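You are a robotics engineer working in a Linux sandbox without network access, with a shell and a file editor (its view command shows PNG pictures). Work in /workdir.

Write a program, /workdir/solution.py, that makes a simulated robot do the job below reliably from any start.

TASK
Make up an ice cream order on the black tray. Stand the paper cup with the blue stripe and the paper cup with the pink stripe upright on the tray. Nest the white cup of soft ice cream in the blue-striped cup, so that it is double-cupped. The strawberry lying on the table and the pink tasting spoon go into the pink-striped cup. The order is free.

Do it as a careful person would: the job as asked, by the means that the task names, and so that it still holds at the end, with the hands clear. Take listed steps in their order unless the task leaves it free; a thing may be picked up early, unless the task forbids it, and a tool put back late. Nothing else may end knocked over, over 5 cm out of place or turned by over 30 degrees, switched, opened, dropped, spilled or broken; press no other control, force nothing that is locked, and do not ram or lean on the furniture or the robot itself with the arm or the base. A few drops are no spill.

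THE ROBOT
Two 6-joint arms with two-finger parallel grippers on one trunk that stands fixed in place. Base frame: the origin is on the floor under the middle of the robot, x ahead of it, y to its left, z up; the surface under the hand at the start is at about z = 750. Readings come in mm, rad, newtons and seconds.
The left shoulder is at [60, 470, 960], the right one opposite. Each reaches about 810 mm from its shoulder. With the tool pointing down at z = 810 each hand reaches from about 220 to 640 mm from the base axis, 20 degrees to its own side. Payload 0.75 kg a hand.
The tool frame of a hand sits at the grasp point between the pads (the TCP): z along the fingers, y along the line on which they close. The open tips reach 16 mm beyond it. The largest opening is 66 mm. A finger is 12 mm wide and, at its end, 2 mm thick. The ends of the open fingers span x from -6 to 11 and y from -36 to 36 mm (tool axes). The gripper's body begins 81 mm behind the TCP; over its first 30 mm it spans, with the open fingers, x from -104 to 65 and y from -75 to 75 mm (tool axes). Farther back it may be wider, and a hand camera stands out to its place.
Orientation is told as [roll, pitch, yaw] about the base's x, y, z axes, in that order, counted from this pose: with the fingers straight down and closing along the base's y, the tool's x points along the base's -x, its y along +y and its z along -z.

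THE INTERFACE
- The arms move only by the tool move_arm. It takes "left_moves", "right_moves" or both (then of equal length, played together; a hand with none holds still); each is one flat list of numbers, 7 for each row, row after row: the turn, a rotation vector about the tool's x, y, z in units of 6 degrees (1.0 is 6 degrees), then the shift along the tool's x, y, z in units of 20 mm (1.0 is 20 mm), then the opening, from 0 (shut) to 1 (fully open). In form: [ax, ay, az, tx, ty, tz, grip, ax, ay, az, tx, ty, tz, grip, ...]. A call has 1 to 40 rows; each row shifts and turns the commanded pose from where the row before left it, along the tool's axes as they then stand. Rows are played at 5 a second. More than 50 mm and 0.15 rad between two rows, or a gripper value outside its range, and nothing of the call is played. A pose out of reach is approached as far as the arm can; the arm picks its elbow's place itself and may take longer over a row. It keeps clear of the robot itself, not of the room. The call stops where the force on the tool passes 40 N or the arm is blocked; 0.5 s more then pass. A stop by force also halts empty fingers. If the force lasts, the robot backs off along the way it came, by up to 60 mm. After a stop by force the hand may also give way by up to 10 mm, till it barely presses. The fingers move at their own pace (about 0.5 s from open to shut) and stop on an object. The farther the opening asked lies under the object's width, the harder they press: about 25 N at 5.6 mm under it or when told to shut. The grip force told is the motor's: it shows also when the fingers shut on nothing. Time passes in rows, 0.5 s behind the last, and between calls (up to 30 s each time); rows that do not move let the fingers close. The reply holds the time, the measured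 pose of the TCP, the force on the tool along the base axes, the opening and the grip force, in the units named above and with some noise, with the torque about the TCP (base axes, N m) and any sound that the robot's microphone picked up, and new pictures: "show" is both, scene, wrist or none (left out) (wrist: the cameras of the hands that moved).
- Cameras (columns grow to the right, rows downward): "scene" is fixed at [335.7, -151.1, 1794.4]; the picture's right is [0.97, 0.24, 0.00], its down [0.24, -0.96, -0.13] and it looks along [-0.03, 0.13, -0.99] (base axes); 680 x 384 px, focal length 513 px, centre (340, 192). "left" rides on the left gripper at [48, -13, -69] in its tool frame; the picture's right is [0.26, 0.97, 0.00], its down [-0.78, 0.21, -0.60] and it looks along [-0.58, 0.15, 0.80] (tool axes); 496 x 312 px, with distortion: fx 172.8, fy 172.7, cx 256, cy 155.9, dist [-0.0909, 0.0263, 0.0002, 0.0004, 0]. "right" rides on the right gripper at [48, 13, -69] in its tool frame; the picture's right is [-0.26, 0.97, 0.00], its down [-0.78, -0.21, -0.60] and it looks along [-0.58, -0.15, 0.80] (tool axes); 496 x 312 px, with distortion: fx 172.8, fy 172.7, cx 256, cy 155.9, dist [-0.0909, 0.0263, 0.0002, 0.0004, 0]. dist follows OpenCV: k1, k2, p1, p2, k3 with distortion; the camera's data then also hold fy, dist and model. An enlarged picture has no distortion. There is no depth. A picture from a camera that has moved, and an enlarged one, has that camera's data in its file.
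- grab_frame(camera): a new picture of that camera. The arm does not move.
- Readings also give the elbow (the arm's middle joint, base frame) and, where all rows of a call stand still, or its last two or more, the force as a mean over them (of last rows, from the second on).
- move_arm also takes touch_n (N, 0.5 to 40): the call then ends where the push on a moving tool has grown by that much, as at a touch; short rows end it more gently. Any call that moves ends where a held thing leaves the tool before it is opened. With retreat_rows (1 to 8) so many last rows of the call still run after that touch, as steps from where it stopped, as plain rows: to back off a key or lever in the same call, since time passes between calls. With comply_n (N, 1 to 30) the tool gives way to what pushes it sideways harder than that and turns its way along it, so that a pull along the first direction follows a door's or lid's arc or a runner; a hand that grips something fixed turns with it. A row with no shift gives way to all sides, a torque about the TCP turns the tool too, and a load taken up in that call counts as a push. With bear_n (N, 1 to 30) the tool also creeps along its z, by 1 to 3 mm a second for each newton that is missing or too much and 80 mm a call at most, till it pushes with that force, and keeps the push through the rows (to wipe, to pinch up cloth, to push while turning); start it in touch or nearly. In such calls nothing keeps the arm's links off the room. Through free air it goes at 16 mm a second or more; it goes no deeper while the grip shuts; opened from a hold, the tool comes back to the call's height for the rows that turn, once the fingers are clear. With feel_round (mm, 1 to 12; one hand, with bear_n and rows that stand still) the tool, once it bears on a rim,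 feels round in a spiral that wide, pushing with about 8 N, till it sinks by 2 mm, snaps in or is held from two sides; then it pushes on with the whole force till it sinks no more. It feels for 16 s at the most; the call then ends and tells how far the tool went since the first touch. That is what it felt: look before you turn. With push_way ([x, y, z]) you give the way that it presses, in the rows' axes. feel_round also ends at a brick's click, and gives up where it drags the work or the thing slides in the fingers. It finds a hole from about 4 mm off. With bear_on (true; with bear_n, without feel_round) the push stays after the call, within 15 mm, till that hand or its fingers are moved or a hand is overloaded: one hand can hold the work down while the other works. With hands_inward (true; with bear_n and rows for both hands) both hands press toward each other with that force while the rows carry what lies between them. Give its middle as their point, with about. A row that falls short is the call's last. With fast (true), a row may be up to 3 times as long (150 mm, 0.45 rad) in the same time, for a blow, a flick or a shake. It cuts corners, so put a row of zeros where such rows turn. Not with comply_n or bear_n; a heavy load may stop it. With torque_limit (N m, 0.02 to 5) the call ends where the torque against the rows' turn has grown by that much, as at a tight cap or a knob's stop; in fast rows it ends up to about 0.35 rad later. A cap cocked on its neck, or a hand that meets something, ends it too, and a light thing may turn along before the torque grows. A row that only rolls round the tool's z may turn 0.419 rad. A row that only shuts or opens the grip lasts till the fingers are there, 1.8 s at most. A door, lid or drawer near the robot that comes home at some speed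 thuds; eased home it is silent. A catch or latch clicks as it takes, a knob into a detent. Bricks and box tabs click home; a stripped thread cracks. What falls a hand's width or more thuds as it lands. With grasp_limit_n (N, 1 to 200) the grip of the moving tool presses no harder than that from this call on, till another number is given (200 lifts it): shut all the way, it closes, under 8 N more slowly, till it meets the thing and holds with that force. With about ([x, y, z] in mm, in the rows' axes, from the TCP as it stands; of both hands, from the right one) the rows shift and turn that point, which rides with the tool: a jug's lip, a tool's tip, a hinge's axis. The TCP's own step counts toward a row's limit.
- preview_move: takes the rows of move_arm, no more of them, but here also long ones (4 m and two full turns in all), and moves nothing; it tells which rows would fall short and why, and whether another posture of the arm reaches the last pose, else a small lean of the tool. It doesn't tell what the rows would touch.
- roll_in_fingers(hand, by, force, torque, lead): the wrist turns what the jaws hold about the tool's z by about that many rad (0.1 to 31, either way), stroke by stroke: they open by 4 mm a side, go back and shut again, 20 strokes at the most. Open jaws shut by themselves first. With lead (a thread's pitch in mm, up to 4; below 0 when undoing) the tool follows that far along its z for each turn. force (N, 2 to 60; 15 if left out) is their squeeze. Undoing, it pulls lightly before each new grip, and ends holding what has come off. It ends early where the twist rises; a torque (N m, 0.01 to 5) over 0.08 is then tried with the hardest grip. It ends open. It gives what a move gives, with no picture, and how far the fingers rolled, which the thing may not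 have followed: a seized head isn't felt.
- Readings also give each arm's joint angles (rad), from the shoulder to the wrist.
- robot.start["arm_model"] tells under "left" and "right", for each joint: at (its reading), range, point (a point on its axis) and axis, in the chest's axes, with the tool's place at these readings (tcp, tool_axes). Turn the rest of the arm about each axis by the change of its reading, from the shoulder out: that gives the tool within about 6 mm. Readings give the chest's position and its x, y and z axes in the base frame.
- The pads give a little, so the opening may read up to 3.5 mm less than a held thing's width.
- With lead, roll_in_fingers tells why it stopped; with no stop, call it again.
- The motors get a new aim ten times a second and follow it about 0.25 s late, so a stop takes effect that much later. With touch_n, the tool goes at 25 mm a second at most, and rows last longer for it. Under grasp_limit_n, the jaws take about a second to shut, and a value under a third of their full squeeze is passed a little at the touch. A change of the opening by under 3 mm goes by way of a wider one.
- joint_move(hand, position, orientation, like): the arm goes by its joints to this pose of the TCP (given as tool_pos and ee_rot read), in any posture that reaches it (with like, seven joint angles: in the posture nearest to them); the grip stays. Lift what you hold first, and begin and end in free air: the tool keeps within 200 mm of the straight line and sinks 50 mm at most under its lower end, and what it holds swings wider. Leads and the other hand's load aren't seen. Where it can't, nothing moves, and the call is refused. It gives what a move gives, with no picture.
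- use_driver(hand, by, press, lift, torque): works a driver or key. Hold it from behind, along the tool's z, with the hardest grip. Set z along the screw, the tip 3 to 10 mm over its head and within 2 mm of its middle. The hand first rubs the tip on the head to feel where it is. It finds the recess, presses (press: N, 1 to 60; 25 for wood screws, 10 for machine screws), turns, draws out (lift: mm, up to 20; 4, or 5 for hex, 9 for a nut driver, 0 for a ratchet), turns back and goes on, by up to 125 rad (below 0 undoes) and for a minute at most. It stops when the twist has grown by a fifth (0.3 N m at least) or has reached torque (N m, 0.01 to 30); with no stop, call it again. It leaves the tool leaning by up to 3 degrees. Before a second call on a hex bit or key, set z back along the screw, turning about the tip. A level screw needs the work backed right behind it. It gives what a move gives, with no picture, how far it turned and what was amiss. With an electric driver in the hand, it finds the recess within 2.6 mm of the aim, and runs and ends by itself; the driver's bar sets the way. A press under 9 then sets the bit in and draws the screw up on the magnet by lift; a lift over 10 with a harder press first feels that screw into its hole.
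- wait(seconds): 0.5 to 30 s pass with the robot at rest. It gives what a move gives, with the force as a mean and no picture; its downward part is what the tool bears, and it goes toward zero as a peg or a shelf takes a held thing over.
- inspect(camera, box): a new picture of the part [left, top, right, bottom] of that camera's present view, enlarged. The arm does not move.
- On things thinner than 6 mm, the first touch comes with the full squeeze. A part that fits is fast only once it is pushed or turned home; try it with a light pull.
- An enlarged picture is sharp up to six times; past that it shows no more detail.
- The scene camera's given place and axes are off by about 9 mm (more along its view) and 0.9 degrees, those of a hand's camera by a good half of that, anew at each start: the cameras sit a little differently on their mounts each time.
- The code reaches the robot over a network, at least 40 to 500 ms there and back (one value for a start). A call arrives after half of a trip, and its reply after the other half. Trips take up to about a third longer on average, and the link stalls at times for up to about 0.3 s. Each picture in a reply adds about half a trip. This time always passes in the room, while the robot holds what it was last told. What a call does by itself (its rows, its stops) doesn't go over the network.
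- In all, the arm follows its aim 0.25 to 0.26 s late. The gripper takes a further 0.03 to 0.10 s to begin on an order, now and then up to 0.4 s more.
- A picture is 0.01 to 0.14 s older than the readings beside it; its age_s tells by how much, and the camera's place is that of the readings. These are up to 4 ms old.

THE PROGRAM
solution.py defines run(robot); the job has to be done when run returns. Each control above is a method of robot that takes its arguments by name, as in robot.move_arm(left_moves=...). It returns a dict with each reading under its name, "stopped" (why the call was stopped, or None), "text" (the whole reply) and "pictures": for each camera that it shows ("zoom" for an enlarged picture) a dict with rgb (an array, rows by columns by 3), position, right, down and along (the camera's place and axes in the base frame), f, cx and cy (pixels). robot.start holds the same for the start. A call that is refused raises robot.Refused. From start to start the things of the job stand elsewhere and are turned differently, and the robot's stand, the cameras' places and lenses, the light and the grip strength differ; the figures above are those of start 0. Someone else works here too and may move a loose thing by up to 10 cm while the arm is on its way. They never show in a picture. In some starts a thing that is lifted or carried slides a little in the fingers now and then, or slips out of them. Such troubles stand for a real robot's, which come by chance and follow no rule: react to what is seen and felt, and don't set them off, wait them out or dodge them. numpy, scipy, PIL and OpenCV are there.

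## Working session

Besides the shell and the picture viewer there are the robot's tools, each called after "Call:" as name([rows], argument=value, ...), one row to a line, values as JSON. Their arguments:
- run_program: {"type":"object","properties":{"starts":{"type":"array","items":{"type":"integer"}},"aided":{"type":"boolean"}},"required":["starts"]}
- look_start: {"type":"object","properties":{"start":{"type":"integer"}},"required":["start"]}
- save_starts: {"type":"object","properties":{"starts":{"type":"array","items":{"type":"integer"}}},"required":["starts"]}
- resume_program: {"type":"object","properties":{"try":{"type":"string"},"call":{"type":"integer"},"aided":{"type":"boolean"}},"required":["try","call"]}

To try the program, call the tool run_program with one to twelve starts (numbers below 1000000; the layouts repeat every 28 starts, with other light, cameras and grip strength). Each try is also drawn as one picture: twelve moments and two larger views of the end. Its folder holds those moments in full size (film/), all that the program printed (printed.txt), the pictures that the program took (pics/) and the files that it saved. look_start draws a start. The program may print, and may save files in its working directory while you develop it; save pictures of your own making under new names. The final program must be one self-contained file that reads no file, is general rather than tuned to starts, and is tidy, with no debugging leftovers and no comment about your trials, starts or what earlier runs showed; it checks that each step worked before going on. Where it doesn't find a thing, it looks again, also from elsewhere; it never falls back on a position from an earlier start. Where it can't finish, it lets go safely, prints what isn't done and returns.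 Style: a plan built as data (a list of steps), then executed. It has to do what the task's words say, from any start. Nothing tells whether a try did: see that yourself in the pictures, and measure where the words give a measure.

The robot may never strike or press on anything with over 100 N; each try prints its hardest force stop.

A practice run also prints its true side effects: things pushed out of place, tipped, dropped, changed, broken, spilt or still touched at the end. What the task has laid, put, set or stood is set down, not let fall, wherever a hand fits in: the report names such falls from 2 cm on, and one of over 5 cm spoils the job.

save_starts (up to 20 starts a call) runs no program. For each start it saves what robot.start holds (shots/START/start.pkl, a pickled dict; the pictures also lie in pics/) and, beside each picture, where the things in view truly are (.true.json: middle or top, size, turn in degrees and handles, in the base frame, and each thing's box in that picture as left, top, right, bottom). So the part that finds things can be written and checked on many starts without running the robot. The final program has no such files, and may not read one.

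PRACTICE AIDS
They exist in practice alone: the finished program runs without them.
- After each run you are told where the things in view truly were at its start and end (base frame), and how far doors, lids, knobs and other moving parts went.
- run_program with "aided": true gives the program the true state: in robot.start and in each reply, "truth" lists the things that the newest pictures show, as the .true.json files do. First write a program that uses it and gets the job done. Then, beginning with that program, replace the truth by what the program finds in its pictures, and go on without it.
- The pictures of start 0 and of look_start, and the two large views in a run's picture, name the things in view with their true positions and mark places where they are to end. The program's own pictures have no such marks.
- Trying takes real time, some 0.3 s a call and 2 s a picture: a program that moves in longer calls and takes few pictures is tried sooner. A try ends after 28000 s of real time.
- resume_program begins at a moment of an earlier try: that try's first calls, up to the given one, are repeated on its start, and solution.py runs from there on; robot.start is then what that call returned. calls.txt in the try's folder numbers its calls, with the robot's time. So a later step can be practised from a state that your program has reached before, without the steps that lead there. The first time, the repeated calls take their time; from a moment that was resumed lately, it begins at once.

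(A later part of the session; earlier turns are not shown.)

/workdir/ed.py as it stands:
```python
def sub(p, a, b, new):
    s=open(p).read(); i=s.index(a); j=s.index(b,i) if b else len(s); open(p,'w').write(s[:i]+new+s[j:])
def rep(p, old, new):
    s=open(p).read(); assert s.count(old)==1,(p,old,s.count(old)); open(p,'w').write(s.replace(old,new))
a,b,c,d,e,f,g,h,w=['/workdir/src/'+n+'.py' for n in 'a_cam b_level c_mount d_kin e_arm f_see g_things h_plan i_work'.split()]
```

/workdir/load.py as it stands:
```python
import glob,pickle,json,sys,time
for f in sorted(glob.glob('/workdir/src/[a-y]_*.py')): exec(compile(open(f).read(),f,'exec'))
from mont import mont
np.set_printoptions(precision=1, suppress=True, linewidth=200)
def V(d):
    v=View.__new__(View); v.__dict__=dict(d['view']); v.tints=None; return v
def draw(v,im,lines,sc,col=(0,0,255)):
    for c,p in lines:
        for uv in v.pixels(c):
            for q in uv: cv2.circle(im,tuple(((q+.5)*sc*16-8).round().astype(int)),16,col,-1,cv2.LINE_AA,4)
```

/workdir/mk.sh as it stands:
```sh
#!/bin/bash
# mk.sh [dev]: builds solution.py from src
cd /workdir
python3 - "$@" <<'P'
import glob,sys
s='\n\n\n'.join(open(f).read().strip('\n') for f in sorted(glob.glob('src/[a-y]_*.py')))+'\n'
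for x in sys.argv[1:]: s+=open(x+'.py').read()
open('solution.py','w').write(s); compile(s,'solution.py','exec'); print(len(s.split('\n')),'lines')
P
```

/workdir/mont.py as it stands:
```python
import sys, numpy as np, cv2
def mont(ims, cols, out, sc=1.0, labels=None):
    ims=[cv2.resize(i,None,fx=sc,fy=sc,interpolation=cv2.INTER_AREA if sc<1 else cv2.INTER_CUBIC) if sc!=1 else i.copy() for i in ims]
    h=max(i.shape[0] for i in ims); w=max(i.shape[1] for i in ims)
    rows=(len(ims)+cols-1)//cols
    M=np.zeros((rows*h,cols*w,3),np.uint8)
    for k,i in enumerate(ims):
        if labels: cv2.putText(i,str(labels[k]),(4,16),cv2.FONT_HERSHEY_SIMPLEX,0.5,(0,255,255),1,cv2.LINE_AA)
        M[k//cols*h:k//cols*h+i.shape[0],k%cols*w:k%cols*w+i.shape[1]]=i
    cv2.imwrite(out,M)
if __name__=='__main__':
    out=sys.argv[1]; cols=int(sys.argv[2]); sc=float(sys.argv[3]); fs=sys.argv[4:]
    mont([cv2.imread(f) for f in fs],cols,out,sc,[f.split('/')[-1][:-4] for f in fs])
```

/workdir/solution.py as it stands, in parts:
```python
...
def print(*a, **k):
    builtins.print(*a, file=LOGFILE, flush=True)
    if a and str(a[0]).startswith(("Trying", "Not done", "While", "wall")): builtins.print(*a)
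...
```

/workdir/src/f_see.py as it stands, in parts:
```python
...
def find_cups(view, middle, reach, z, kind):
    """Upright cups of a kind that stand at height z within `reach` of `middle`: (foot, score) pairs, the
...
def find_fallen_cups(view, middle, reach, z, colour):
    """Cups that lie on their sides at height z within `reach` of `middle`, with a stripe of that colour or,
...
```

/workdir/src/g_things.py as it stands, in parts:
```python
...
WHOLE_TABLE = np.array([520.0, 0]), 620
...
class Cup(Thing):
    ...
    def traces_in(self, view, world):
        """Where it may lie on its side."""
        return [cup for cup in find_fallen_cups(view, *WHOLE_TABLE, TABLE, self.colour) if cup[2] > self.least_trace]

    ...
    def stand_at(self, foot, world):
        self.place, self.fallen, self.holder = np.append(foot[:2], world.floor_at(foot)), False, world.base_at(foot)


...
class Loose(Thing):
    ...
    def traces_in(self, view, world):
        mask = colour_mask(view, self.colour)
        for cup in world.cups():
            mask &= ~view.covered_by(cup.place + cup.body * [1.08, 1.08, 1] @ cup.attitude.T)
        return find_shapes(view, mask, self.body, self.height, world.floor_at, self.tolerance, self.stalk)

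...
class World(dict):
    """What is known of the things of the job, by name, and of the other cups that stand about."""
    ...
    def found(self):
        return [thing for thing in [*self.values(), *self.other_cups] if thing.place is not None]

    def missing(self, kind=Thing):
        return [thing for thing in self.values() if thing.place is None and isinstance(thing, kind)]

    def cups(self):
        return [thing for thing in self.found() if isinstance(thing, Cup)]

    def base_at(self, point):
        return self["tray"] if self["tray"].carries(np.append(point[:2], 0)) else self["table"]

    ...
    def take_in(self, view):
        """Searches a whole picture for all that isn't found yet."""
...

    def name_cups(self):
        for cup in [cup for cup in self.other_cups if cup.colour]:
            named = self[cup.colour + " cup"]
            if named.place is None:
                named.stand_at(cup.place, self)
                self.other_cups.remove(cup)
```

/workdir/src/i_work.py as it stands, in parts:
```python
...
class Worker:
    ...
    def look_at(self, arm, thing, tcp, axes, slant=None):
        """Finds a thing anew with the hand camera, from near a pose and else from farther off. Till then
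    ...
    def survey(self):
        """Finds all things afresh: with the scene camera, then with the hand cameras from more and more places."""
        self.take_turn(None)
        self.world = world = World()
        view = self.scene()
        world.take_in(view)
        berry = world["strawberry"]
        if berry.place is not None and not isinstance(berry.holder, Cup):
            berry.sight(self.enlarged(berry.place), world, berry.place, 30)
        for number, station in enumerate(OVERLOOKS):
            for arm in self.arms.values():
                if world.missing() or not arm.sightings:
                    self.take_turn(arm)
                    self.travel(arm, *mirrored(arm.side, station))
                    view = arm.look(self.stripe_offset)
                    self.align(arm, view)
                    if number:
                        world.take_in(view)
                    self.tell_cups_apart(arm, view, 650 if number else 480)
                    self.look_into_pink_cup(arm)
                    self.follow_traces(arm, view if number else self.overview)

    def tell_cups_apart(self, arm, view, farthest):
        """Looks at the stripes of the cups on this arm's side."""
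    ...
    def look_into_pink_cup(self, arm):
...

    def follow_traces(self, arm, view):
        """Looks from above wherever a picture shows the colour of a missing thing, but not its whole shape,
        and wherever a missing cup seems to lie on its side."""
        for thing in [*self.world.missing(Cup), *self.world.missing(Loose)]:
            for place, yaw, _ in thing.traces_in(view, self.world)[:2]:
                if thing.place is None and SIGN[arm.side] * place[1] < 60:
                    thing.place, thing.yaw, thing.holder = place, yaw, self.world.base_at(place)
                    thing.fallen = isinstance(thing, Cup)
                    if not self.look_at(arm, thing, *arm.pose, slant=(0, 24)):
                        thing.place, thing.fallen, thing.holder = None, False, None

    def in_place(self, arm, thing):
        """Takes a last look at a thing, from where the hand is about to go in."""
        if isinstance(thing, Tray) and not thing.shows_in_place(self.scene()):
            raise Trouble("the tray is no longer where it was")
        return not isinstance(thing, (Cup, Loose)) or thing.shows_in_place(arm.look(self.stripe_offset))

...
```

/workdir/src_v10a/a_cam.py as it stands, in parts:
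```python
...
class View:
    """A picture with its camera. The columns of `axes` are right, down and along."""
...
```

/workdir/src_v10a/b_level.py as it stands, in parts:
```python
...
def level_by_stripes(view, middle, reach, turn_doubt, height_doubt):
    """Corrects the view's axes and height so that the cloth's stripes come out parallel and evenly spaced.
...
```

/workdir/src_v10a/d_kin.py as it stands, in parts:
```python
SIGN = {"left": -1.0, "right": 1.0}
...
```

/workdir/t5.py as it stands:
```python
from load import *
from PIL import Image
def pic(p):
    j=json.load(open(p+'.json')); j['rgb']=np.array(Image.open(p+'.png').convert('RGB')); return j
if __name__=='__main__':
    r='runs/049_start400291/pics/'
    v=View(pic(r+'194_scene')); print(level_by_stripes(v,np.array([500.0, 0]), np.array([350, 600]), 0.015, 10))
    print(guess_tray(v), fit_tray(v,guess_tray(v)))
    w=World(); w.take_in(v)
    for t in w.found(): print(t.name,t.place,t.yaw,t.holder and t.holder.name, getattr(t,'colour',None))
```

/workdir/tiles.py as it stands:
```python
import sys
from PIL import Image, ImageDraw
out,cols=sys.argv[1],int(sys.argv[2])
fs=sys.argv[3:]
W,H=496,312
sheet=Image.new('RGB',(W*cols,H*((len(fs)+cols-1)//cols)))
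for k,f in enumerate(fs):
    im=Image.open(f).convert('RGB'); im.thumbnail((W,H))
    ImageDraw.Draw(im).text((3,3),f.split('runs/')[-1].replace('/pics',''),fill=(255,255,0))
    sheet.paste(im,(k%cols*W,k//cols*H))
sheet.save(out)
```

```bash
cd /workdir; ./mk.sh; cp solution.py clean_v10.py; rm -rf src_v10 src_v10a; cp -r src src_v10; python3 -m pyflakes solution.py 2>&1 | head; python3 -c "print([700001+29*k for k in range(12)])"; awk 'length>140' solution.py | wc -l
```

```text
1946 lines
python3.13: No module named pyflakes
[700001, 700030, 700059, 700088, 700117, 700146, 700175, 700204, 700233, 700262, 700291, 700320]
0
```

Call:
run_program(starts=[700001,700030,700059,700088,700117,700146,700175,700204,700233,700262,700291,700320])

```text
start 700001: the program ran to its end; ended at 316 s after 183 calls; force stops 0; side effects: none; picture: runs/064_start700001/film.png
truly, at the start (base frame, mm): blue striped paper cup middle [300.0, -61.0, 786.0], turned 7.0 degrees; serving tray middle [594.0, -58.0, 758.0], turned 93.0 degrees; small white ice cream cup middle [351.0, -241.0, 804.0], turned -35.0 degrees; pink striped paper cup middle [416.0, 267.0, 786.0], turned -104.0 degrees; strawberry middle [684.0, 205.0, 765.0], turned 6.0 degrees; tasting spoon middle [411.0, 159.0, 752.0], turned -40.0 degrees; marker pen middle [500.0, -270.0, 759.0], turned -85.0 degrees
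truly, at the end (base frame, mm): blue striped paper cup middle [635.0, -84.0, 790.0], turned -111.0 degrees; serving tray middle [594.0, -58.0, 758.0], turned 93.0 degrees; small white ice cream cup middle [635.0, -84.0, 834.0], turned 63.0 degrees; pink striped paper cup middle [526.0, -37.0, 790.0], turned 125.0 degrees; strawberry middle [520.0, -37.0, 779.0], turned -174.0 degrees; tasting spoon middle [521.0, -57.0, 808.0], turned 28.0 degrees; sundae bowl middle [290.0, -620.0, 773.0], turned -90.0 degrees; paper cup middle [505.0, 590.0, 786.0], turned -40.0 degrees; sundae bowl middle [290.0, -755.0, 773.0], turned -90.0 degrees; kitchen scale tare button middle [464.0, -695.0, 769.0], slid to -0.0 (shut 0.0, open 2.0); paper cup middle [510.0, 690.0, 786.0], turned -90.0 degrees; kitchen scale middle [550.0, -640.0, 759.0], turned -90.0 degrees; green striped paper cup middle [615.0, 590.0, 786.0], turned 160.0 degrees; marker pen middle [500.0, -270.0, 759.0], turned -85.0 degrees; data lead plug middle [606.0, -502.0, 753.0], turned -140.0 degrees; dial middle [480.0, -820.0, 798.0], turned to 0.0 degrees (shut 0.0, open 355.0)
truly, parts that move: dial turns from 0 (shut) to 355 (open) degrees: 0 at the start, 0 to 0 on the way, 0 at the end; kitchen scale tare button slides from 0 (shut) to 2 (open) mm: -0 at the start, -0 to -0 on the way, -0 at the end

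start 700030: the program ran to its end; ended at 333 s after 154 calls; force stops 0; side effects: none; picture: runs/064_start700030/film.png
truly, at the start (base frame, mm): blue striped paper cup middle [277.0, 23.0, 786.0], turned 98.0 degrees; serving tray middle [544.0, 45.0, 758.0], turned 93.0 degrees; small white ice cream cup middle [373.0, -123.0, 804.0], turned 119.0 degrees; pink striped paper cup middle [477.0, 257.0, 786.0], turned -18.0 degrees; strawberry middle [676.0, 197.0, 765.0], turned 136.0 degrees; tasting spoon middle [278.0, 189.0, 752.0], turned 80.0 degrees; marker pen middle [500.0, -170.0, 759.0], turned -85.0 degrees; tasting spoon middle [621.0, 553.0, 752.0], turned -89.0 degrees
truly, at the end (base frame, mm): blue striped paper cup middle [472.0, 65.0, 790.0], turned -175.0 degrees; serving tray middle [544.0, 45.0, 758.0], turned 93.0 degrees; small white ice cream cup middle [373.0, -123.0, 804.0], turned 119.0 degrees; pink striped paper cup middle [575.0, 69.0, 790.0], turned -52.0 degrees; strawberry middle [577.0, 66.0, 775.0], turned 54.0 degrees; tasting spoon middle [556.0, 57.0, 810.0], turned 60.0 degrees; sundae bowl middle [290.0, -520.0, 773.0], turned -90.0 degrees; sundae bowl middle [290.0, -655.0, 773.0], turned -90.0 degrees; kitchen scale tare button middle [464.0, -595.0, 769.0], slid to -0.0 (shut 0.0, open 2.0); dial middle [480.0, -720.0, 798.0], turned to 0.0 degrees (shut 0.0, open 355.0); kitchen scale middle [550.0, -540.0, 759.0], turned -90.0 degrees; paper cup middle [505.0, 690.0, 786.0], turned -40.0 degrees; kitchen timer middle [480.0, -720.0, 767.0], turned -90.0 degrees; measuring jug middle [320.0, -860.0, 822.0], turned -70.0 degrees; tasting spoon middle [621.0, 553.0, 752.0], turned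 -89.0 degrees; data lead plug middle [606.0, -402.0, 753.0], turned -140.0 degrees
truly, parts that move: kitchen scale tare button slides from 0 (shut) to 2 (open) mm: -0 at the start, -0 to -0 on the way, -0 at the end; dial turns from 0 (shut) to 355 (open) degrees: 0 at the start, 0 to 0 on the way, 0 at the end
Not done: the white cup is not in its place (blue cup).

start 700059: the program ran to its end; ended at 318 s after 177 calls; force stops 0; side effects: none; picture: runs/064_start700059/film.png
truly, at the start (base frame, mm): blue striped paper cup middle [269.0, -112.0, 786.0], turned 49.0 degrees; serving tray middle [440.0, -80.0, 758.0], turned 0.0 degrees; small white ice cream cup middle [236.0, -359.0, 804.0], turned 33.0 degrees; pink striped paper cup middle [341.0, 196.0, 786.0], turned 147.0 degrees; strawberry middle [579.0, -6.0, 765.0], turned -35.0 degrees; tasting spoon middle [272.0, 35.0, 752.0], turned 117.0 degrees; marker pen middle [450.0, -320.0, 759.0], turned -85.0 degrees; data lead plug middle [528.0, -365.0, 753.0], turned -165.0 degrees
truly, at the end (base frame, mm): blue striped paper cup middle [440.0, -151.0, 790.0], turned 19.0 degrees; serving tray middle [440.0, -80.0, 758.0], turned 0.0 degrees; small white ice cream cup middle [440.0, -151.0, 834.0], turned -6.0 degrees; pink striped paper cup middle [441.0, -1.0, 790.0], turned -133.0 degrees; strawberry middle [437.0, -4.0, 778.0], turned 91.0 degrees; tasting spoon middle [464.0, -10.0, 810.0], turned 124.0 degrees; paper cup middle [455.0, 540.0, 786.0], turned -40.0 degrees; sundae bowl middle [240.0, -670.0, 773.0], turned -90.0 degrees; paper cup middle [460.0, 640.0, 786.0], turned -90.0 degrees; green striped paper cup middle [565.0, 540.0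, 786.0], turned 160.0 degrees; marker pen middle [450.0, -320.0, 759.0], turned -85.0 degrees; kitchen scale tare button middle [414.0, -745.0, 769.0], slid to -0.0 (shut 0.0, open 2.0); data lead plug middle [556.0, -552.0, 753.0], turned -140.0 degrees; kitchen scale middle [500.0, -690.0, 759.0], turned -90.0 degrees; data lead plug middle [528.0, -365.0, 753.0], turned -165.0 degrees; paper cup middle [570.0, 640.0, 786.0], turned 110.0 degrees
truly, parts that move: kitchen scale tare button slides from 0 (shut) to 2 (open) mm: -0 at the start, -0 to -0 on the way, -0 at the end

start 700088: the program ran to its end; ended at 368 s after 188 calls; force stops 0; side effects: none; picture: runs/064_start700088/film.png
truly, at the start (base frame, mm): blue striped paper cup middle [224.0, -154.0, 786.0], turned -30.0 degrees; serving tray middle [440.0, -80.0, 758.0], turned 0.0 degrees; small white ice cream cup middle [237.0, -297.0, 804.0], turned 56.0 degrees; pink striped paper cup middle [399.0, 130.0, 786.0], turned -102.0 degrees; strawberry middle [611.0, 49.0, 765.0], turned 138.0 degrees; tasting spoon middle [245.0, -27.0, 752.0], turned -73.0 degrees; marker pen middle [450.0, -320.0, 759.0], turned -85.0 degrees; data lead plug middle [528.0, -365.0, 753.0], turned -165.0 degrees; data lead plug middle [556.0, -552.0, 753.0], turned -140.0 degrees
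truly, at the end (base frame, mm): blue striped paper cup middle [441.0, -162.0, 790.0], turned -73.0 degrees; serving tray middle [440.0, -80.0, 758.0], turned 0.0 degrees; small white ice cream cup middle [441.0, -162.0, 832.0], turned 4.0 degrees; pink striped paper cup middle [441.0, -6.0, 790.0], turned -100.0 degrees; strawberry middle [444.0, -4.0, 776.0], turned 84.0 degrees; tasting spoon middle [441.0, -22.0, 806.0], turned 133.0 degrees; paper cup middle [455.0, 540.0, 786.0], turned -40.0 degrees; sundae bowl middle [240.0, -670.0, 773.0], turned -90.0 degrees; paper cup middle [460.0, 640.0, 786.0], turned -90.0 degrees; marker pen middle [450.0, -320.0, 759.0], turned -85.0 degrees; green striped paper cup middle [565.0, 540.0, 786.0], turned 160.0 degrees; kitchen scale tare button middle [414.0, -745.0, 769.0], slid to -0.0 (shut 0.0, open 2.0); data lead plug middle [556.0, -552.0, 753.0], turned -140.0 degrees; data lead plug middle [528.0, -365.0, 753.0], turned -165.0 degrees; kitchen scale middle [500.0, -690.0, 759.0], turned -90.0 degrees; paper cup middle [570.0, 640.0, 786.0], turned 110.0 degrees
truly, parts that move: kitchen scale tare button slides from 0 (shut) to 2 (open) mm: -0 at the start, -0 to -0 on the way, -0 at the end

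start 700117: the program ran to its end; ended at 324 s after 198 calls; force stops 0; side effects: none; picture: runs/064_start700117/film.png
truly, at the start (base frame, mm): blue striped paper cup middle [290.0, -112.0, 786.0], turned -124.0 degrees; serving tray middle [497.0, -92.0, 758.0], turned -104.0 degrees; small white ice cream cup middle [351.0, -297.0, 804.0], turned -80.0 degrees; pink striped paper cup middle [420.0, 245.0, 786.0], turned 86.0 degrees; strawberry middle [509.0, 219.0, 765.0], turned -117.0 degrees; tasting spoon middle [321.0, 75.0, 752.0], turned -100.0 degrees; tasting spoon middle [571.0, 403.0, 752.0], turned -89.0 degrees; marker pen middle [450.0, -320.0, 759.0], turned -85.0 degrees; tasting spoon middle [607.0, 395.0, 752.0], turned -85.0 degrees; paper cup middle [455.0, 540.0, 786.0], turned -40.0 degrees
truly, at the end (base frame, mm): blue striped paper cup middle [534.0, -120.0, 790.0], turned 139.0 degrees; serving tray middle [497.0, -92.0, 758.0], turned -103.0 degrees; small white ice cream cup middle [534.0, -120.0, 831.0], turned 20.0 degrees; pink striped paper cup middle [436.0, -49.0, 790.0], turned -50.0 degrees; strawberry middle [434.0, -52.0, 779.0], turned 83.0 degrees; tasting spoon middle [459.0, -44.0, 809.0], turned -117.0 degrees; paper cup middle [455.0, 540.0, 786.0], turned -40.0 degrees; paper cup middle [460.0, 640.0, 786.0], turned -90.0 degrees; sundae bowl middle [240.0, -670.0, 773.0], turned -90.0 degrees; marker pen middle [450.0, -320.0, 759.0], turned -85.0 degrees; green striped paper cup middle [565.0, 540.0, 786.0], turned 160.0 degrees; data lead plug middle [528.0, -365.0, 753.0], turned -165.0 degrees; paper cup middle [570.0, 640.0, 786.0], turned 110.0 degrees; data lead plug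 middle [556.0, -552.0, 753.0], turned -140.0 degrees; kitchen scale tare button middle [414.0, -745.0, 769.0], slid to -0.0 (shut 0.0, open 2.0); kitchen scale middle [500.0, -690.0, 759.0], turned -90.0 degrees
truly, parts that move: kitchen scale tare button slides from 0 (shut) to 2 (open) mm: -0 at the start, -0 to -0 on the way, -0 at the end

start 700146: the program ran to its end; ended at 355 s after 192 calls; force stops 0; side effects: none; picture: runs/064_start700146/film.png
truly, at the start (base frame, mm): blue striped paper cup middle [299.0, 8.0, 786.0], turned -23.0 degrees; serving tray middle [490.0, 70.0, 758.0], turned 0.0 degrees; small white ice cream cup middle [368.0, -241.0, 804.0], turned -91.0 degrees; pink striped paper cup middle [411.0, 369.0, 786.0], turned -97.0 degrees; strawberry middle [609.0, 142.0, 765.0], turned -28.0 degrees; tasting spoon middle [275.0, 138.0, 752.0], turned -69.0 degrees; marker pen middle [500.0, -170.0, 759.0], turned -85.0 degrees
truly, at the end (base frame, mm): blue striped paper cup middle [467.0, -2.0, 790.0], turned -56.0 degrees; serving tray middle [490.0, 70.0, 758.0], turned 0.0 degrees; small white ice cream cup middle [467.0, -2.0, 831.0], turned -37.0 degrees; pink striped paper cup middle [493.0, 134.0, 790.0], turned -84.0 degrees; strawberry middle [501.0, 136.0, 775.0], turned -158.0 degrees; tasting spoon middle [502.0, 127.0, 803.0], turned 174.0 degrees; sundae bowl middle [290.0, -520.0, 773.0], turned -90.0 degrees; sundae bowl middle [290.0, -655.0, 773.0], turned -90.0 degrees; kitchen scale tare button middle [464.0, -595.0, 769.0], slid to -0.0 (shut 0.0, open 2.0); dial middle [480.0, -720.0, 798.0], turned to 0.0 degrees (shut 0.0, open 355.0); paper cup middle [505.0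, 690.0, 786.0], turned -40.0 degrees; kitchen scale middle [550.0, -540.0, 759.0], turned -90.0 degrees; kitchen timer middle [480.0, -720.0, 767.0], turned -90.0 degrees; measuring jug middle [320.0, -860.0, 822.0], turned -70.0 degrees; data lead plug middle [606.0, -402.0, 753.0], turned -140.0 degrees; paper cup middle [510.0, 790.0, 786.0], turned -90.0 degrees
truly, parts that move: kitchen scale tare button slides from 0 (shut) to 2 (open) mm: -0 at the start, -0 to -0 on the way, -0 at the end; dial turns from 0 (shut) to 355 (open) degrees: 0 at the start, 0 to 0 on the way, 0 at the end

start 700175: the program ran to its end; ended at 381 s after 220 calls; force stops 0; side effects: none; picture: runs/064_start700175/film.png
truly, at the start (base frame, mm): blue striped paper cup middle [273.0, -148.0, 786.0], turned -89.0 degrees; serving tray middle [626.0, -100.0, 758.0], turned -90.0 degrees; small white ice cream cup middle [384.0, -116.0, 804.0], turned -75.0 degrees; pink striped paper cup middle [495.0, 199.0, 786.0], turned -133.0 degrees; strawberry middle [663.0, 150.0, 765.0], turned 78.0 degrees; tasting spoon middle [351.0, 2.0, 752.0], turned -84.0 degrees; marker pen middle [550.0, -320.0, 759.0], turned -85.0 degrees; data lead plug middle [628.0, -365.0, 753.0], turned -165.0 degrees
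truly, at the end (base frame, mm): blue striped paper cup middle [554.0, -100.0, 790.0], turned 8.0 degrees; serving tray middle [626.0, -100.0, 758.0], turned -90.0 degrees; small white ice cream cup middle [554.0, -100.0, 834.0], turned -146.0 degrees; pink striped paper cup middle [660.0, -131.0, 790.0], turned -166.0 degrees; strawberry middle [660.0, -126.0, 777.0], turned -11.0 degrees; tasting spoon middle [679.0, -135.0, 807.0], turned -134.0 degrees; sundae bowl middle [340.0, -670.0, 773.0], turned -90.0 degrees; paper cup middle [555.0, 540.0, 786.0], turned -40.0 degrees; paper cup middle [560.0, 640.0, 786.0], turned -90.0 degrees; sundae bowl middle [340.0, -805.0, 773.0], turned -90.0 degrees; marker pen middle [550.0, -320.0, 759.0], turned -85.0 degrees
truly, parts that move: kitchen scale tare button slides from 0 (shut) to 2 (open) mm: -0 at the start, -0 to -0 on the way, -0 at the end

start 700204: the program ran to its end; ended at 339 s after 181 calls; force stops 0; side effects: none; picture: runs/064_start700204/film.png
truly, at the start (base frame, mm): blue striped paper cup middle [301.0, -52.0, 786.0], turned 112.0 degrees; serving tray middle [553.0, -74.0, 758.0], turned -1.0 degrees; small white ice cream cup middle [295.0, -249.0, 804.0], turned 103.0 degrees; pink striped paper cup middle [433.0, 252.0, 786.0], turned -170.0 degrees; strawberry middle [570.0, 162.0, 765.0], turned -96.0 degrees; tasting spoon middle [305.0, 83.0, 752.0], turned -39.0 degrees; marker pen middle [500.0, -320.0, 759.0], turned -85.0 degrees; data lead plug middle [578.0, -365.0, 753.0], turned -165.0 degrees
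truly, at the end (base frame, mm): blue striped paper cup middle [550.0, -147.0, 790.0], turned 29.0 degrees; serving tray middle [553.0, -74.0, 758.0], turned -1.0 degrees; small white ice cream cup middle [550.0, -147.0, 833.0], turned 177.0 degrees; pink striped paper cup middle [529.0, 10.0, 790.0], turned 78.0 degrees; strawberry middle [532.0, 16.0, 779.0], turned -178.0 degrees; tasting spoon middle [550.0, -4.0, 810.0], turned 149.0 degrees; sundae bowl middle [290.0, -670.0, 773.0], turned -90.0 degrees; paper cup middle [505.0, 540.0, 786.0], turned -40.0 degrees; paper cup middle [510.0, 640.0, 786.0], turned -90.0 degrees; marker pen middle [500.0, -320.0, 759.0], turned -85.0 degrees; kitchen scale tare button middle [464.0, -745.0, 769.0], slid to -0.0 (shut 0.0, open 2.0); green striped paper cup middle [615.0, 540.0, 786.0], turned 160.0 degrees; sundae bowl middle [290.0, -805.0, 773.0], turned -90.0 degrees; kitchen scale middle [550.0, -690.0, 759.0], turned -90.0 degrees; data lead plug middle [606.0, -552.0, 753.0], turned -140.0 degrees; data lead plug middle [578.0, -365.0, 753.0], turned -165.0 degrees
truly, parts that move: kitchen scale tare button slides from 0 (shut) to 2 (open) mm: -0 at the start, -0 to -0 on the way, -0 at the end

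start 700233: the program ran to its end; ended at 349 s after 206 calls; force stops 0; side effects: none; picture: runs/064_start700233/film.png
truly, at the start (base frame, mm): blue striped paper cup middle [327.0, -87.0, 786.0], turned 104.0 degrees; serving tray middle [637.0, -80.0, 758.0], turned -113.0 degrees; small white ice cream cup middle [307.0, -251.0, 804.0], turned -14.0 degrees; pink striped paper cup middle [521.0, 209.0, 786.0], turned -131.0 degrees; strawberry middle [631.0, 189.0, 765.0], turned -119.0 degrees; tasting spoon middle [297.0, 43.0, 752.0], turned -65.0 degrees; marker pen middle [550.0, -320.0, 759.0], turned -85.0 degrees
truly, at the end (base frame, mm): blue striped paper cup middle [558.0, -75.0, 790.0], turned 5.0 degrees; serving tray middle [637.0, -80.0, 758.0], turned -113.0 degrees; small white ice cream cup middle [558.0, -75.0, 833.0], turned -84.0 degrees; pink striped paper cup middle [660.0, -119.0, 790.0], turned -162.0 degrees; strawberry middle [655.0, -127.0, 779.0], turned 123.0 degrees; tasting spoon middle [682.0, -117.0, 808.0], turned -176.0 degrees; sundae bowl middle [340.0, -670.0, 773.0], turned -90.0 degrees; paper cup middle [555.0, 540.0, 786.0], turned -40.0 degrees; paper cup middle [560.0, 640.0, 786.0], turned -90.0 degrees; sundae bowl middle [340.0, -805.0, 773.0], turned -90.0 degrees; marker pen middle [550.0, -320.0, 759.0], turned -85.0 degrees; kitchen scale tare button middle [514.0, -745.0, 769.0], slid to -0.0 (shut 0.0, open 2.0)
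truly, parts that move: kitchen scale tare button slides from 0 (shut) to 2 (open) mm: -0 at the start, -0 to -0 on the way, -0 at the end

start 700262: the program ran to its end; ended at 477 s after 229 calls; force stops 0; side effects: none; picture: runs/064_start700262/film.png
truly, at the start (base frame, mm): blue striped paper cup middle [275.0, -132.0, 786.0], turned -161.0 degrees; serving tray middle [547.0, -98.0, 758.0], turned -87.0 degrees; small white ice cream cup middle [361.0, -348.0, 804.0], turned -22.0 degrees; pink striped paper cup middle [409.0, 208.0, 786.0], turned 43.0 degrees; strawberry middle [532.0, 225.0, 765.0], turned -36.0 degrees; tasting spoon middle [308.0, 12.0, 752.0], turned -18.0 degrees; marker pen middle [500.0, -320.0, 759.0], turned -85.0 degrees
truly, at the end (base frame, mm): blue striped paper cup middle [480.0, -78.0, 790.0], turned 101.0 degrees; serving tray middle [547.0, -98.0, 758.0], turned -87.0 degrees; small white ice cream cup middle [480.0, -78.0, 833.0], turned 53.0 degrees; pink striped paper cup middle [580.0, -118.0, 790.0], turned 89.0 degrees; strawberry middle [581.0, -119.0, 773.0], turned -52.0 degrees; tasting spoon middle [585.0, -107.0, 804.0], turned -154.0 degrees; sundae bowl middle [290.0, -670.0, 773.0], turned -90.0 degrees; paper cup middle [505.0, 540.0, 786.0], turned -40.0 degrees; paper cup middle [510.0, 640.0, 786.0], turned -90.0 degrees; marker pen middle [500.0, -320.0, 759.0], turned -85.0 degrees; kitchen scale tare button middle [464.0, -745.0, 769.0], slid to -0.0 (shut 0.0, open 2.0); green striped paper cup middle [615.0, 540.0, 786.0], turned 160.0 degrees; sundae bowl middle [290.0, -805.0, 773.0], turned -90.0 degrees; data lead plug middle [578.0, -365.0, 753.0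], turned -165.0 degrees; kitchen scale middle [550.0, -690.0, 759.0], turned -90.0 degrees; data lead plug middle [606.0, -552.0, 753.0], turned -140.0 degrees
truly, parts that move: kitchen scale tare button slides from 0 (shut) to 2 (open) mm: -0 at the start, -0 to -0 on the way, -0 at the end

start 700291: the program ran to its end; ended at 325 s after 202 calls; force stops 0; side effects: none; picture: runs/064_start700291/film.png
truly, at the start (base frame, mm): blue striped paper cup middle [266.0, -76.0, 786.0], turned 17.0 degrees; serving tray middle [526.0, -23.0, 758.0], turned 178.0 degrees; small white ice cream cup middle [397.0, -220.0, 804.0], turned -126.0 degrees; pink striped paper cup middle [537.0, 237.0, 786.0], turned -98.0 degrees; strawberry middle [646.0, 112.0, 765.0], turned -6.0 degrees; tasting spoon middle [262.0, 92.0, 752.0], turned 72.0 degrees; marker pen middle [500.0, -270.0, 759.0], turned -85.0 degrees
truly, at the end (base frame, mm): blue striped paper cup middle [521.0, -93.0, 790.0], turned 136.0 degrees; serving tray middle [526.0, -23.0, 758.0], turned 178.0 degrees; small white ice cream cup middle [521.0, -93.0, 833.0], turned 164.0 degrees; pink striped paper cup middle [510.0, 57.0, 790.0], turned -147.0 degrees; strawberry middle [516.0, 61.0, 797.0], turned 105.0 degrees; tasting spoon middle [499.0, 45.0, 804.0], turned 48.0 degrees; sundae bowl middle [290.0, -620.0, 773.0], turned -90.0 degrees; paper cup middle [505.0, 590.0, 786.0], turned -40.0 degrees; kitchen scale tare button middle [464.0, -695.0, 769.0], slid to -0.0 (shut 0.0, open 2.0); sundae bowl middle [290.0, -755.0, 773.0], turned -90.0 degrees; paper cup middle [510.0, 690.0, 786.0], turned -90.0 degrees; kitchen scale middle [550.0, -640.0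, 759.0], turned -90.0 degrees; marker pen middle [500.0, -270.0, 759.0], turned -85.0 degrees; green striped paper cup middle [615.0, 590.0, 786.0], turned 160.0 degrees; data lead plug middle [606.0, -502.0, 753.0], turned -140.0 degrees; tasting spoon middle [621.0, 453.0, 752.0], turned -89.0 degrees
truly, parts that move: dial turns from 0 (shut) to 355 (open) degrees: 0 at the start, 0 to 0 on the way, 0 at the end; kitchen scale tare button slides from 0 (shut) to 2 (open) mm: -0 at the start, -0 to -0 on the way, -0 at the end

start 700320: the program ran to its end; ended at 387 s after 210 calls; force stops 0; side effects: none; picture: runs/064_start700320/film.png
truly, at the start (base frame, mm): blue striped paper cup middle [229.0, -146.0, 786.0], turned -52.0 degrees; serving tray middle [472.0, -69.0, 758.0], turned -84.0 degrees; small white ice cream cup middle [393.0, -311.0, 804.0], turned 158.0 degrees; pink striped paper cup middle [311.0, 147.0, 786.0], turned -63.0 degrees; strawberry middle [532.0, 109.0, 765.0], turned -82.0 degrees; tasting spoon middle [265.0, -45.0, 752.0], turned -153.0 degrees; marker pen middle [500.0, -320.0, 759.0], turned -85.0 degrees; data lead plug middle [578.0, -365.0, 753.0], turned -165.0 degrees
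truly, at the end (base frame, mm): blue striped paper cup middle [508.0, -101.0, 790.0], turned -152.0 degrees; serving tray middle [472.0, -69.0, 758.0], turned -84.0 degrees; small white ice cream cup middle [508.0, -101.0, 833.0], turned 145.0 degrees; pink striped paper cup middle [398.0, -49.0, 790.0], turned 176.0 degrees; strawberry middle [389.0, -45.0, 776.0], turned -48.0 degrees; tasting spoon middle [418.0, -62.0, 810.0], turned 174.0 degrees; sundae bowl middle [290.0, -670.0, 773.0], turned -90.0 degrees; paper cup middle [505.0, 540.0, 786.0], turned -40.0 degrees; paper cup middle [510.0, 640.0, 786.0], turned -90.0 degrees; marker pen middle [500.0, -320.0, 759.0], turned -85.0 degrees; kitchen scale tare button middle [464.0, -745.0, 769.0], slid to -0.0 (shut 0.0, open 2.0); sundae bowl middle [290.0, -805.0, 773.0], turned -90.0 degrees; green striped paper cup middle [615.0, 540.0, 786.0], turned 160.0 degrees; kitchen scale middle [550.0, -690.0, 759.0], turned -90.0 degrees; data lead plug middle [578.0, -365.0, 753.0], turned -165.0 degrees; data lead plug middle [606.0, -552.0, 753.0], turned -140.0 degrees
truly, parts that move: kitchen scale tare button slides from 0 (shut) to 2 (open) mm: -0 at the start, -0 to -0 on the way, -0 at the end
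Trying again: the spoon didn't end up where it should.
```

```bash
cd /workdir; cat runs/064_start700030/printed.txt; ls runs/064_start700030/pics | grep png | tr '\n' ' '; echo; tail -32 runs/064_start700030/calls.txt | cut -c1-150
```

```text
Not done: the white cup is not in its place (blue cup).
000_left.png 000_right.png 000_scene.png 003_scene.png 004_zoom.png 007_left.png 009_left.png 012_left.png 016_right.png 020_left.png 025_right.png 033_left.png 035_left.png 041_left.png 042_scene.png 044_left.png 047_left.png 048_scene.png 055_left.png 060_left.png 062_left.png 064_left.png 067_left.png 069_left.png 072_left.png 081_scene.png 083_left.png 086_left.png 093_left.png 097_left.png 100_left.png 107_scene.png 109_left.png 111_left.png 114_left.png 116_left.png 118_left.png 120_left.png 127_left.png 131_left.png 134_left.png 136_left.png 138_left.png 140_left.png 142_left.png 149_left.png 150_scene.png 152_left.png 153_scene.png 159_left.png 162_scene.png 164_left.png 166_left.png 168_left.png 169_zoom.png 173_right.png 176_left.png 180_right.png 
123 255.4 s move_arm
124 256.8 s move_arm
125 256.9 s grab_frame
126 257.2 s grab_frame
127 262.2 s move_arm
128 262.3 s grab_frame
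129 262.6 s grab_frame
130 264.3 s move_arm
131 265.2 s move_arm
132 267.0 s move_arm
133 268.7 s move_arm
134 270.4 s move_arm
135 271.2 s move_arm
136 277.7 s move_arm
137 277.9 s grab_frame
138 283.9 s move_arm
139 284.7 s move_arm
140 287.5 s move_arm
141 288.3 s move_arm
142 291.1 s move_arm
143 291.9 s move_arm
144 292.3 s inspect
145 297.7 s move_arm
146 301.4 s move_arm
147 302.4 s move_arm
148 306.4 s move_arm
149 310.9 s move_arm
150 311.7 s move_arm
151 319.5 s move_arm
152 324.0 s move_arm
153 324.8 s move_arm
154 332.6 s move_arm
```

View /workdir/runs/064_start700030/film.png

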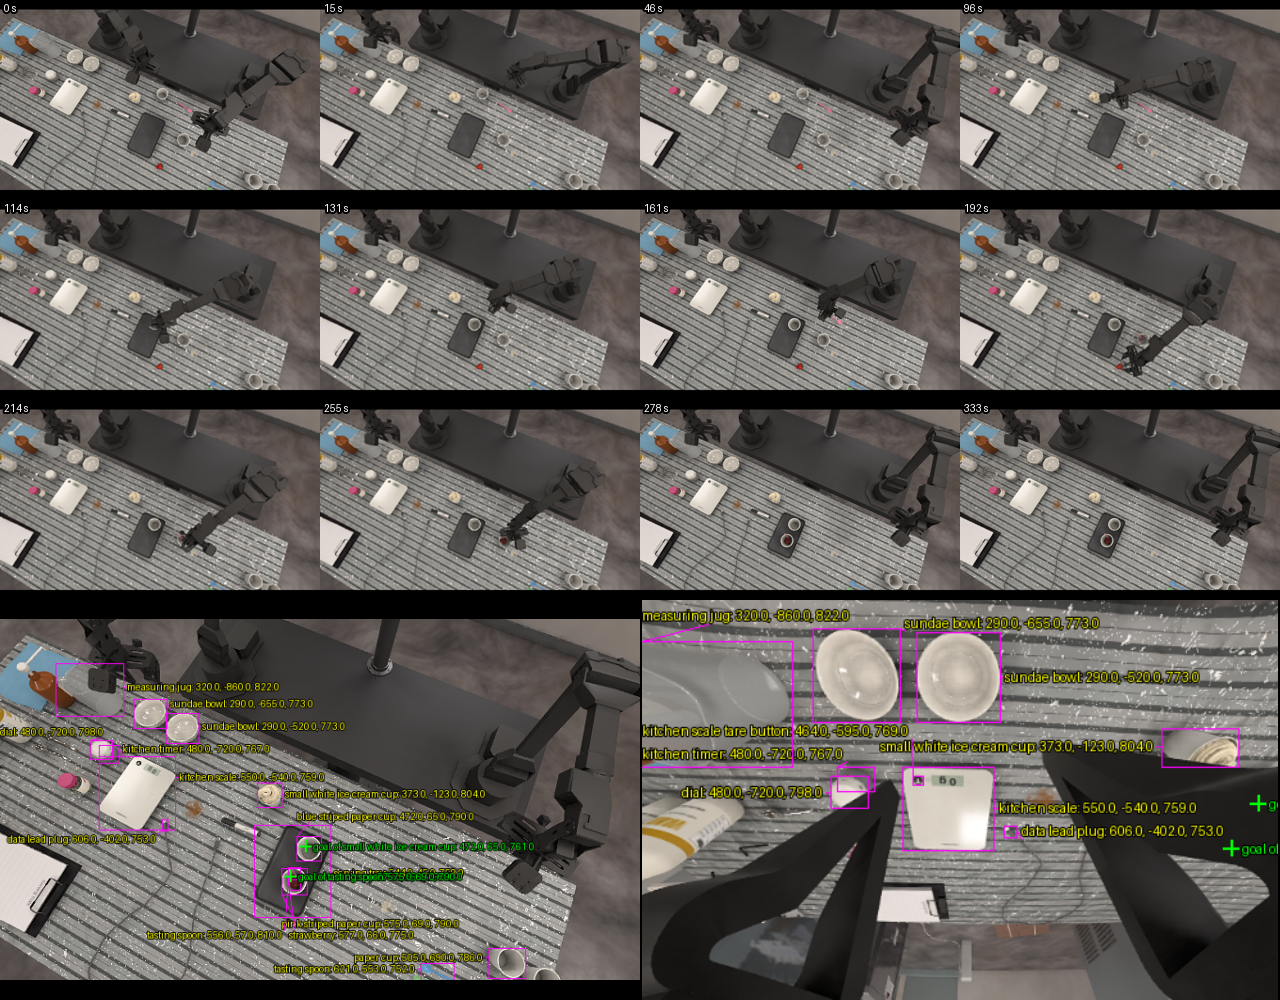

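```bash
cd /workdir; cat > t6.py <<'E'
from load import *
from t5 import pic
r='runs/064_start700030/pics/'
for n in ('003','042','048','081','107','150','153','162'):
    v=View(pic(r+n+'_scene')); level_by_stripes(v,np.array([500.0, 0]), np.array([350, 600]), 0.015, 10)
    w=World(); w.take_in(v)
    print(n,[(t.name,t.place[:2].round().tolist(),t.fallen) for t in w.found() if 'cup' in t.name])
    print('    full',[(c[0][:2].round().tolist(),round(float(c[1]),2)) for c in find_cups(v,WHOLE_TABLE[0],620,750,'full')[:4]],'fallen',[(c[0][:2].round().tolist(),round(float(c[2]),2)) for c in find_fallen_cups(v,*WHOLE_TABLE,750,None)[:3]])
E
OMP_NUM_THREADS=1 python3 t6.py; python3 tiles.py t.png 2 runs/064_start700030/pics/{003_scene,025_right,173_right,180_right}.png
```

```text
003 [('cup', [280.0, 29.0], False), ('cup', [480.0, 262.0], False), ('cup', [377.0, -117.0], False)]
    full [([524.0, -302.0], 0.17)] fallen [([501.0, -254.0], 0.17)]
042 [('white cup', [378.0, -113.0], False), ('cup', [480.0, 263.0], False)]
    full [([377.0, -114.0], 0.71), ([523.0, -302.0], 0.18)] fallen [([311.0, -64.0], 0.23), ([501.0, -254.0], 0.18)]
048 [('cup', [480.0, 263.0], False), ('cup', [376.0, -117.0], False)]
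    full [([382.0, -116.0], 0.29)] fallen [([502.0, -254.0], 0.18), ([420.0, -226.0], 0.07)]
081 [('cup', [474.0, 70.0], False), ('cup', [480.0, 262.0], False), ('cup', [377.0, -117.0], False)]
    full [] fallen [([501.0, -254.0], 0.17)]
107 [('cup', [474.0, 70.0], False), ('cup', [480.0, 262.0], False), ('cup', [377.0, -117.0], False)]
    full [([524.0, -302.0], 0.17)] fallen [([502.0, -254.0], 0.17), ([420.0, -226.0], 0.07)]
150 [('cup', [474.0, 70.0], False), ('cup', [376.0, -117.0], False)]
    full [([383.0, -118.0], 0.24), ([524.0, -303.0], 0.17)] fallen [([501.0, -254.0], 0.17), ([326.0, -115.0], 0.07)]
153 [('cup', [577.0, 72.0], False), ('cup', [377.0, -117.0], False), ('cup', [475.0, 72.0], False)]
    full [] fallen [([502.0, -254.0], 0.18)]
162 [('cup', [576.0, 75.0], False), ('cup', [474.0, 71.0], False), ('cup', [377.0, -117.0], False)]
    full [([524.0, -303.0], 0.17)] fallen [([501.0, -254.0], 0.17)]
```

View /workdir/t.png

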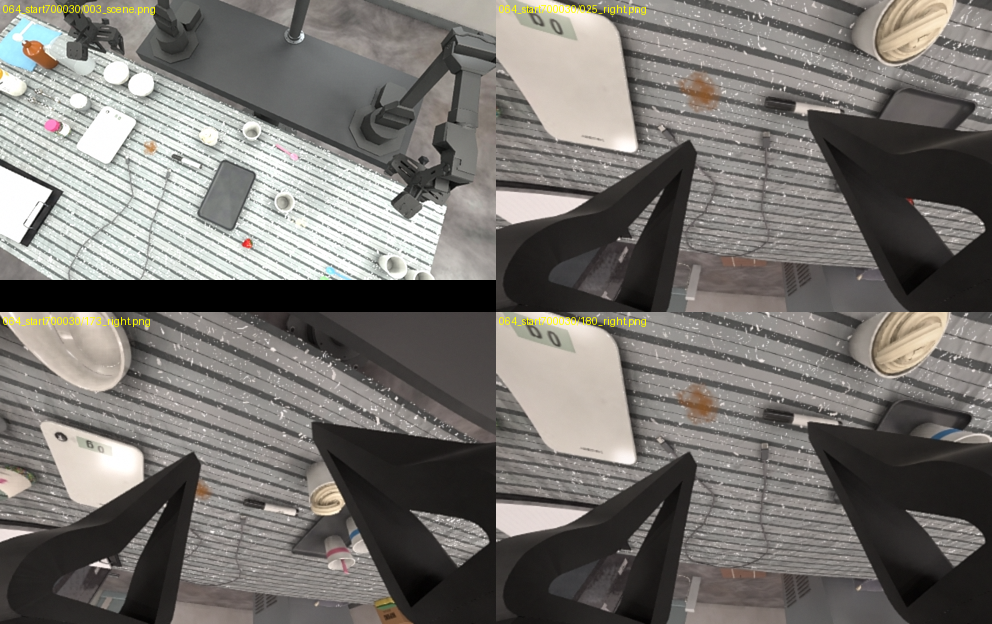

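```bash
cd /workdir; cat > t6.py <<'E'
from load import *
from t5 import pic
r='runs/064_start700030/pics/'
v=View(pic(r+'162_scene')); level_by_stripes(v,np.array([500.0, 0]), np.array([350, 600]), 0.015, 10)
w=World(); w.take_in(v)
h=View(pic(r+'180_right')); print(level_by_stripes(h,h.place[:2],400,0.05,7)); w.take_in(h)
print([(t.name,t.place[:2].round().tolist(),t.fallen) for t in w.found() if 'cup' in t.name])
E
OMP_NUM_THREADS=1 python3 t6.py; cat kin.py | head -70
```

```text
-3.4193404592381462
[('white cup', [374.0, -124.0], False), ('cup', [576.0, 75.0], False), ('cup', [474.0, 71.0], False), ('cup', [377.0, -117.0], False)]
# kinematic dry runs of whole jobs: kin.py first last [srcdir]
import pickle,glob,sys,json,time,numpy as np
np.set_printoptions(precision=2,suppress=True,linewidth=200)
SRC=sys.argv[3] if len(sys.argv)>3 else 'src'
exec('\n'.join(open(f).read() for f in sorted(glob.glob(SRC+'/[a-y]_*.py'))))
class R: start=pickle.load(open('shots/0/start.pkl','rb'))
N={'blue cup':'blue striped paper cup','pink cup':'pink striped paper cup','white cup':'small white ice cream cup','strawberry':'strawberry','tray':'serving tray','spoon':'tasting spoon'}
def layout(k):
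    T=[]
    for f in glob.glob(f'shots/{k}/pics/*.true.json'): T+=json.load(open(f))['things']
    out={}
    for n,t in N.items():
        c=[x for x in T if x['name']==t]
        if n=='spoon': c.sort(key=lambda x:x['centre'][0])
        out[n]=(np.array(c[0]['centre'],float),np.radians(c[0]['yaw']))
    return out
EV=[]; S=dict(rows=0)
def follow(arm,path,learn=True):
    S['rows']+=len(path); arm.read_q=path[-1]-arm.offsets
    if arm.held and isinstance(arm.held,Cup): S['high']=max(S.get('high',0),(forward(arm.side,path)[0][:,2]-(arm.grip.tcp[2])-TABLE).max())
Arm.follow=follow
Arm.settle=lambda *a:None
def jump(arm,tcp,axes): arm.read_q=arm.joints(tcp,axes); arm.command=(tcp,axes)
Arm.jump=jump
def fingers(arm,width,*a,**k): arm.width=width; arm.opening=max(width,S['w'] if k.get('grasp_limit_n') else 0)
Arm.fingers=fingers; Arm.open_to=fingers
def pinch(arm,*a,**k): arm.opening=8
Arm.pinch_up=pinch
Arm.holds=lambda arm:True
def _look(*a): S['looks']=S.get('looks',0)+1
Arm.look=_look
def sight(thing,*a):
    if S['move']==thing.name and thing.holder is S['W']['table'] and S['rng'].random()<0.5:
        for _ in range(20):
            p=thing.place+circle(S['rng'].uniform(30,100),0,S['rng'].uniform(0,7))
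            if p[0]>225 and clearance((p+circle(55 if thing.name=='spoon' else 38,0.,AROUND))[None]*[1,1,0]+TABLE*UP,S['W'].blocks([thing]))>3:
                old=thing.place; thing.place=p; S['move']=None
                for c in S['W'].values():
                    if c.holder is thing: c.place=c.place+p-old
                break
    return True
for c in (Tray,Cup,IceCream,Loose,Spoon): c.sight=sight; c.shows_in_place=lambda *a:True
IceCream.release=lambda t,arm,target:arm.open_to(66)
Worker.scene=lambda w:None
Worker.glance=lambda w,but:None
def survey(w):
    w.take_turn(None); w.world=S['W']
    for arm in w.arms.values():
        w.take_turn(arm); w.travel(arm,*mirrored(arm.side,OVERLOOKS[0]))
        for cup in (w.world['pink cup'],w.world['blue cup']):
            if 0<=-SIGN[arm.side]*cup.place[1]<480: w.look_at(arm,cup,*arm.pose,slant=(40,56))
Worker.survey=survey
_la=Worker.look_at
def look_at(w,arm,thing,*a,**k):
    r=_la(w,arm,thing,*a,**k)
    if not r: EV.append(f'no view of {thing.name} in {thing.holder.name} held {arm.held and arm.held.name}')
    return r
Worker.look_at=look_at
_co=Worker.carry_out
def carry_out(w,step):
    S['w']={'white cup':61,'strawberry':32,'spoon':8}.get(step.thing,2); S['steps']+=1; return _co(w,step)
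Worker.carry_out=carry_out
import builtins
def print(*a): EV.append(' '.join(map(str,a)))
def setup(seed):
    rng=np.random.default_rng(seed); L=layout(seed%28); w=World()
    S.clear(); S.update(rng=rng,W=w,rows=0,steps=0,move=rng.choice(['spoon','strawberry','pink cup','blue cup','white cup',None,None,None]))
    for n,(c,yaw) in L.items():
        t=w[n]; c=c+np.append(rng.normal(0,3,2),0)
        if n=='tray': t.place=np.append(c[:2],TRAY_FLOOR); t.yaw=yaw+np.pi/2
```

```bash
cd /workdir; python3 - <<'E'
from ed import *
sub(g,'    def name_cups(self):',None,'''    def name_cups(self):
        """Names the other cups by their stripes, and forgets those that stand where a named one was found."""
        for cup in self.other_cups:
            if cup.colour and self[cup.colour + " cup"].place is None:
                self[cup.colour + " cup"].stand_at(cup.place, self)
        named = [cup.place for cup in self.cups() if cup not in self.other_cups]
        self.other_cups = [cup for cup in self.other_cups if all(np.linalg.norm((cup.place - place)[:2]) > 55 for place in named)]
''')
sub(w,'    def follow_traces(self, arm, view):','    def in_place','''    def look_for(self, arm, thing, place, yaw=0.0, fallen=False, slant=None):
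        """Looks whether a missing thing is at a place on this arm's side."""
        if thing.place is None and SIGN[arm.side] * place[1] < 60:
            thing.place, thing.yaw, thing.fallen, thing.holder = place, yaw, fallen, self.world.base_at(place)
            if not self.look_at(arm, thing, *arm.pose, slant=slant):
                thing.place, thing.fallen, thing.holder = None, False, None

    def follow_traces(self, arm, view, farthest):
        """Looks for the ice cream in the cups, as glare may have hidden it. Then looks from above wherever a picture
        shows the colour of a missing thing but not its whole shape, or a missing cup seems to lie on its side."""
        world = self.world
        for cup in [*world.other_cups, world["blue cup"]]:
            if cup.stands and abs(cup.place[1]) < farthest:
                self.look_for(arm, world["white cup"], cup.place)
        for thing in [*world.missing(Cup), *world.missing(Loose)]:
            for place, yaw, _ in thing.traces_in(view, world)[:2]:
                self.look_for(arm, thing, place, yaw, isinstance(thing, Cup), (0, 24))
        world.name_cups()

''')
rep(w,'''                    self.tell_cups_apart(arm, view, 650 if number else 480)
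                    self.look_into_pink_cup(arm)
                    self.follow_traces(arm, view if number else self.overview)''','''                    farthest = 650 if number else 480
                    self.tell_cups_apart(arm, view, farthest)
                    self.look_into_pink_cup(arm)
                    self.follow_traces(arm, view if number else self.overview, farthest)''')
E
OMP_NUM_THREADS=1 python3 t6.py; ls shots | wc -l
```

```text
-3.4193404592381462
[('white cup', [374.0, -124.0], False), ('cup', [576.0, 75.0], False), ('cup', [474.0, 71.0], False)]
28
```

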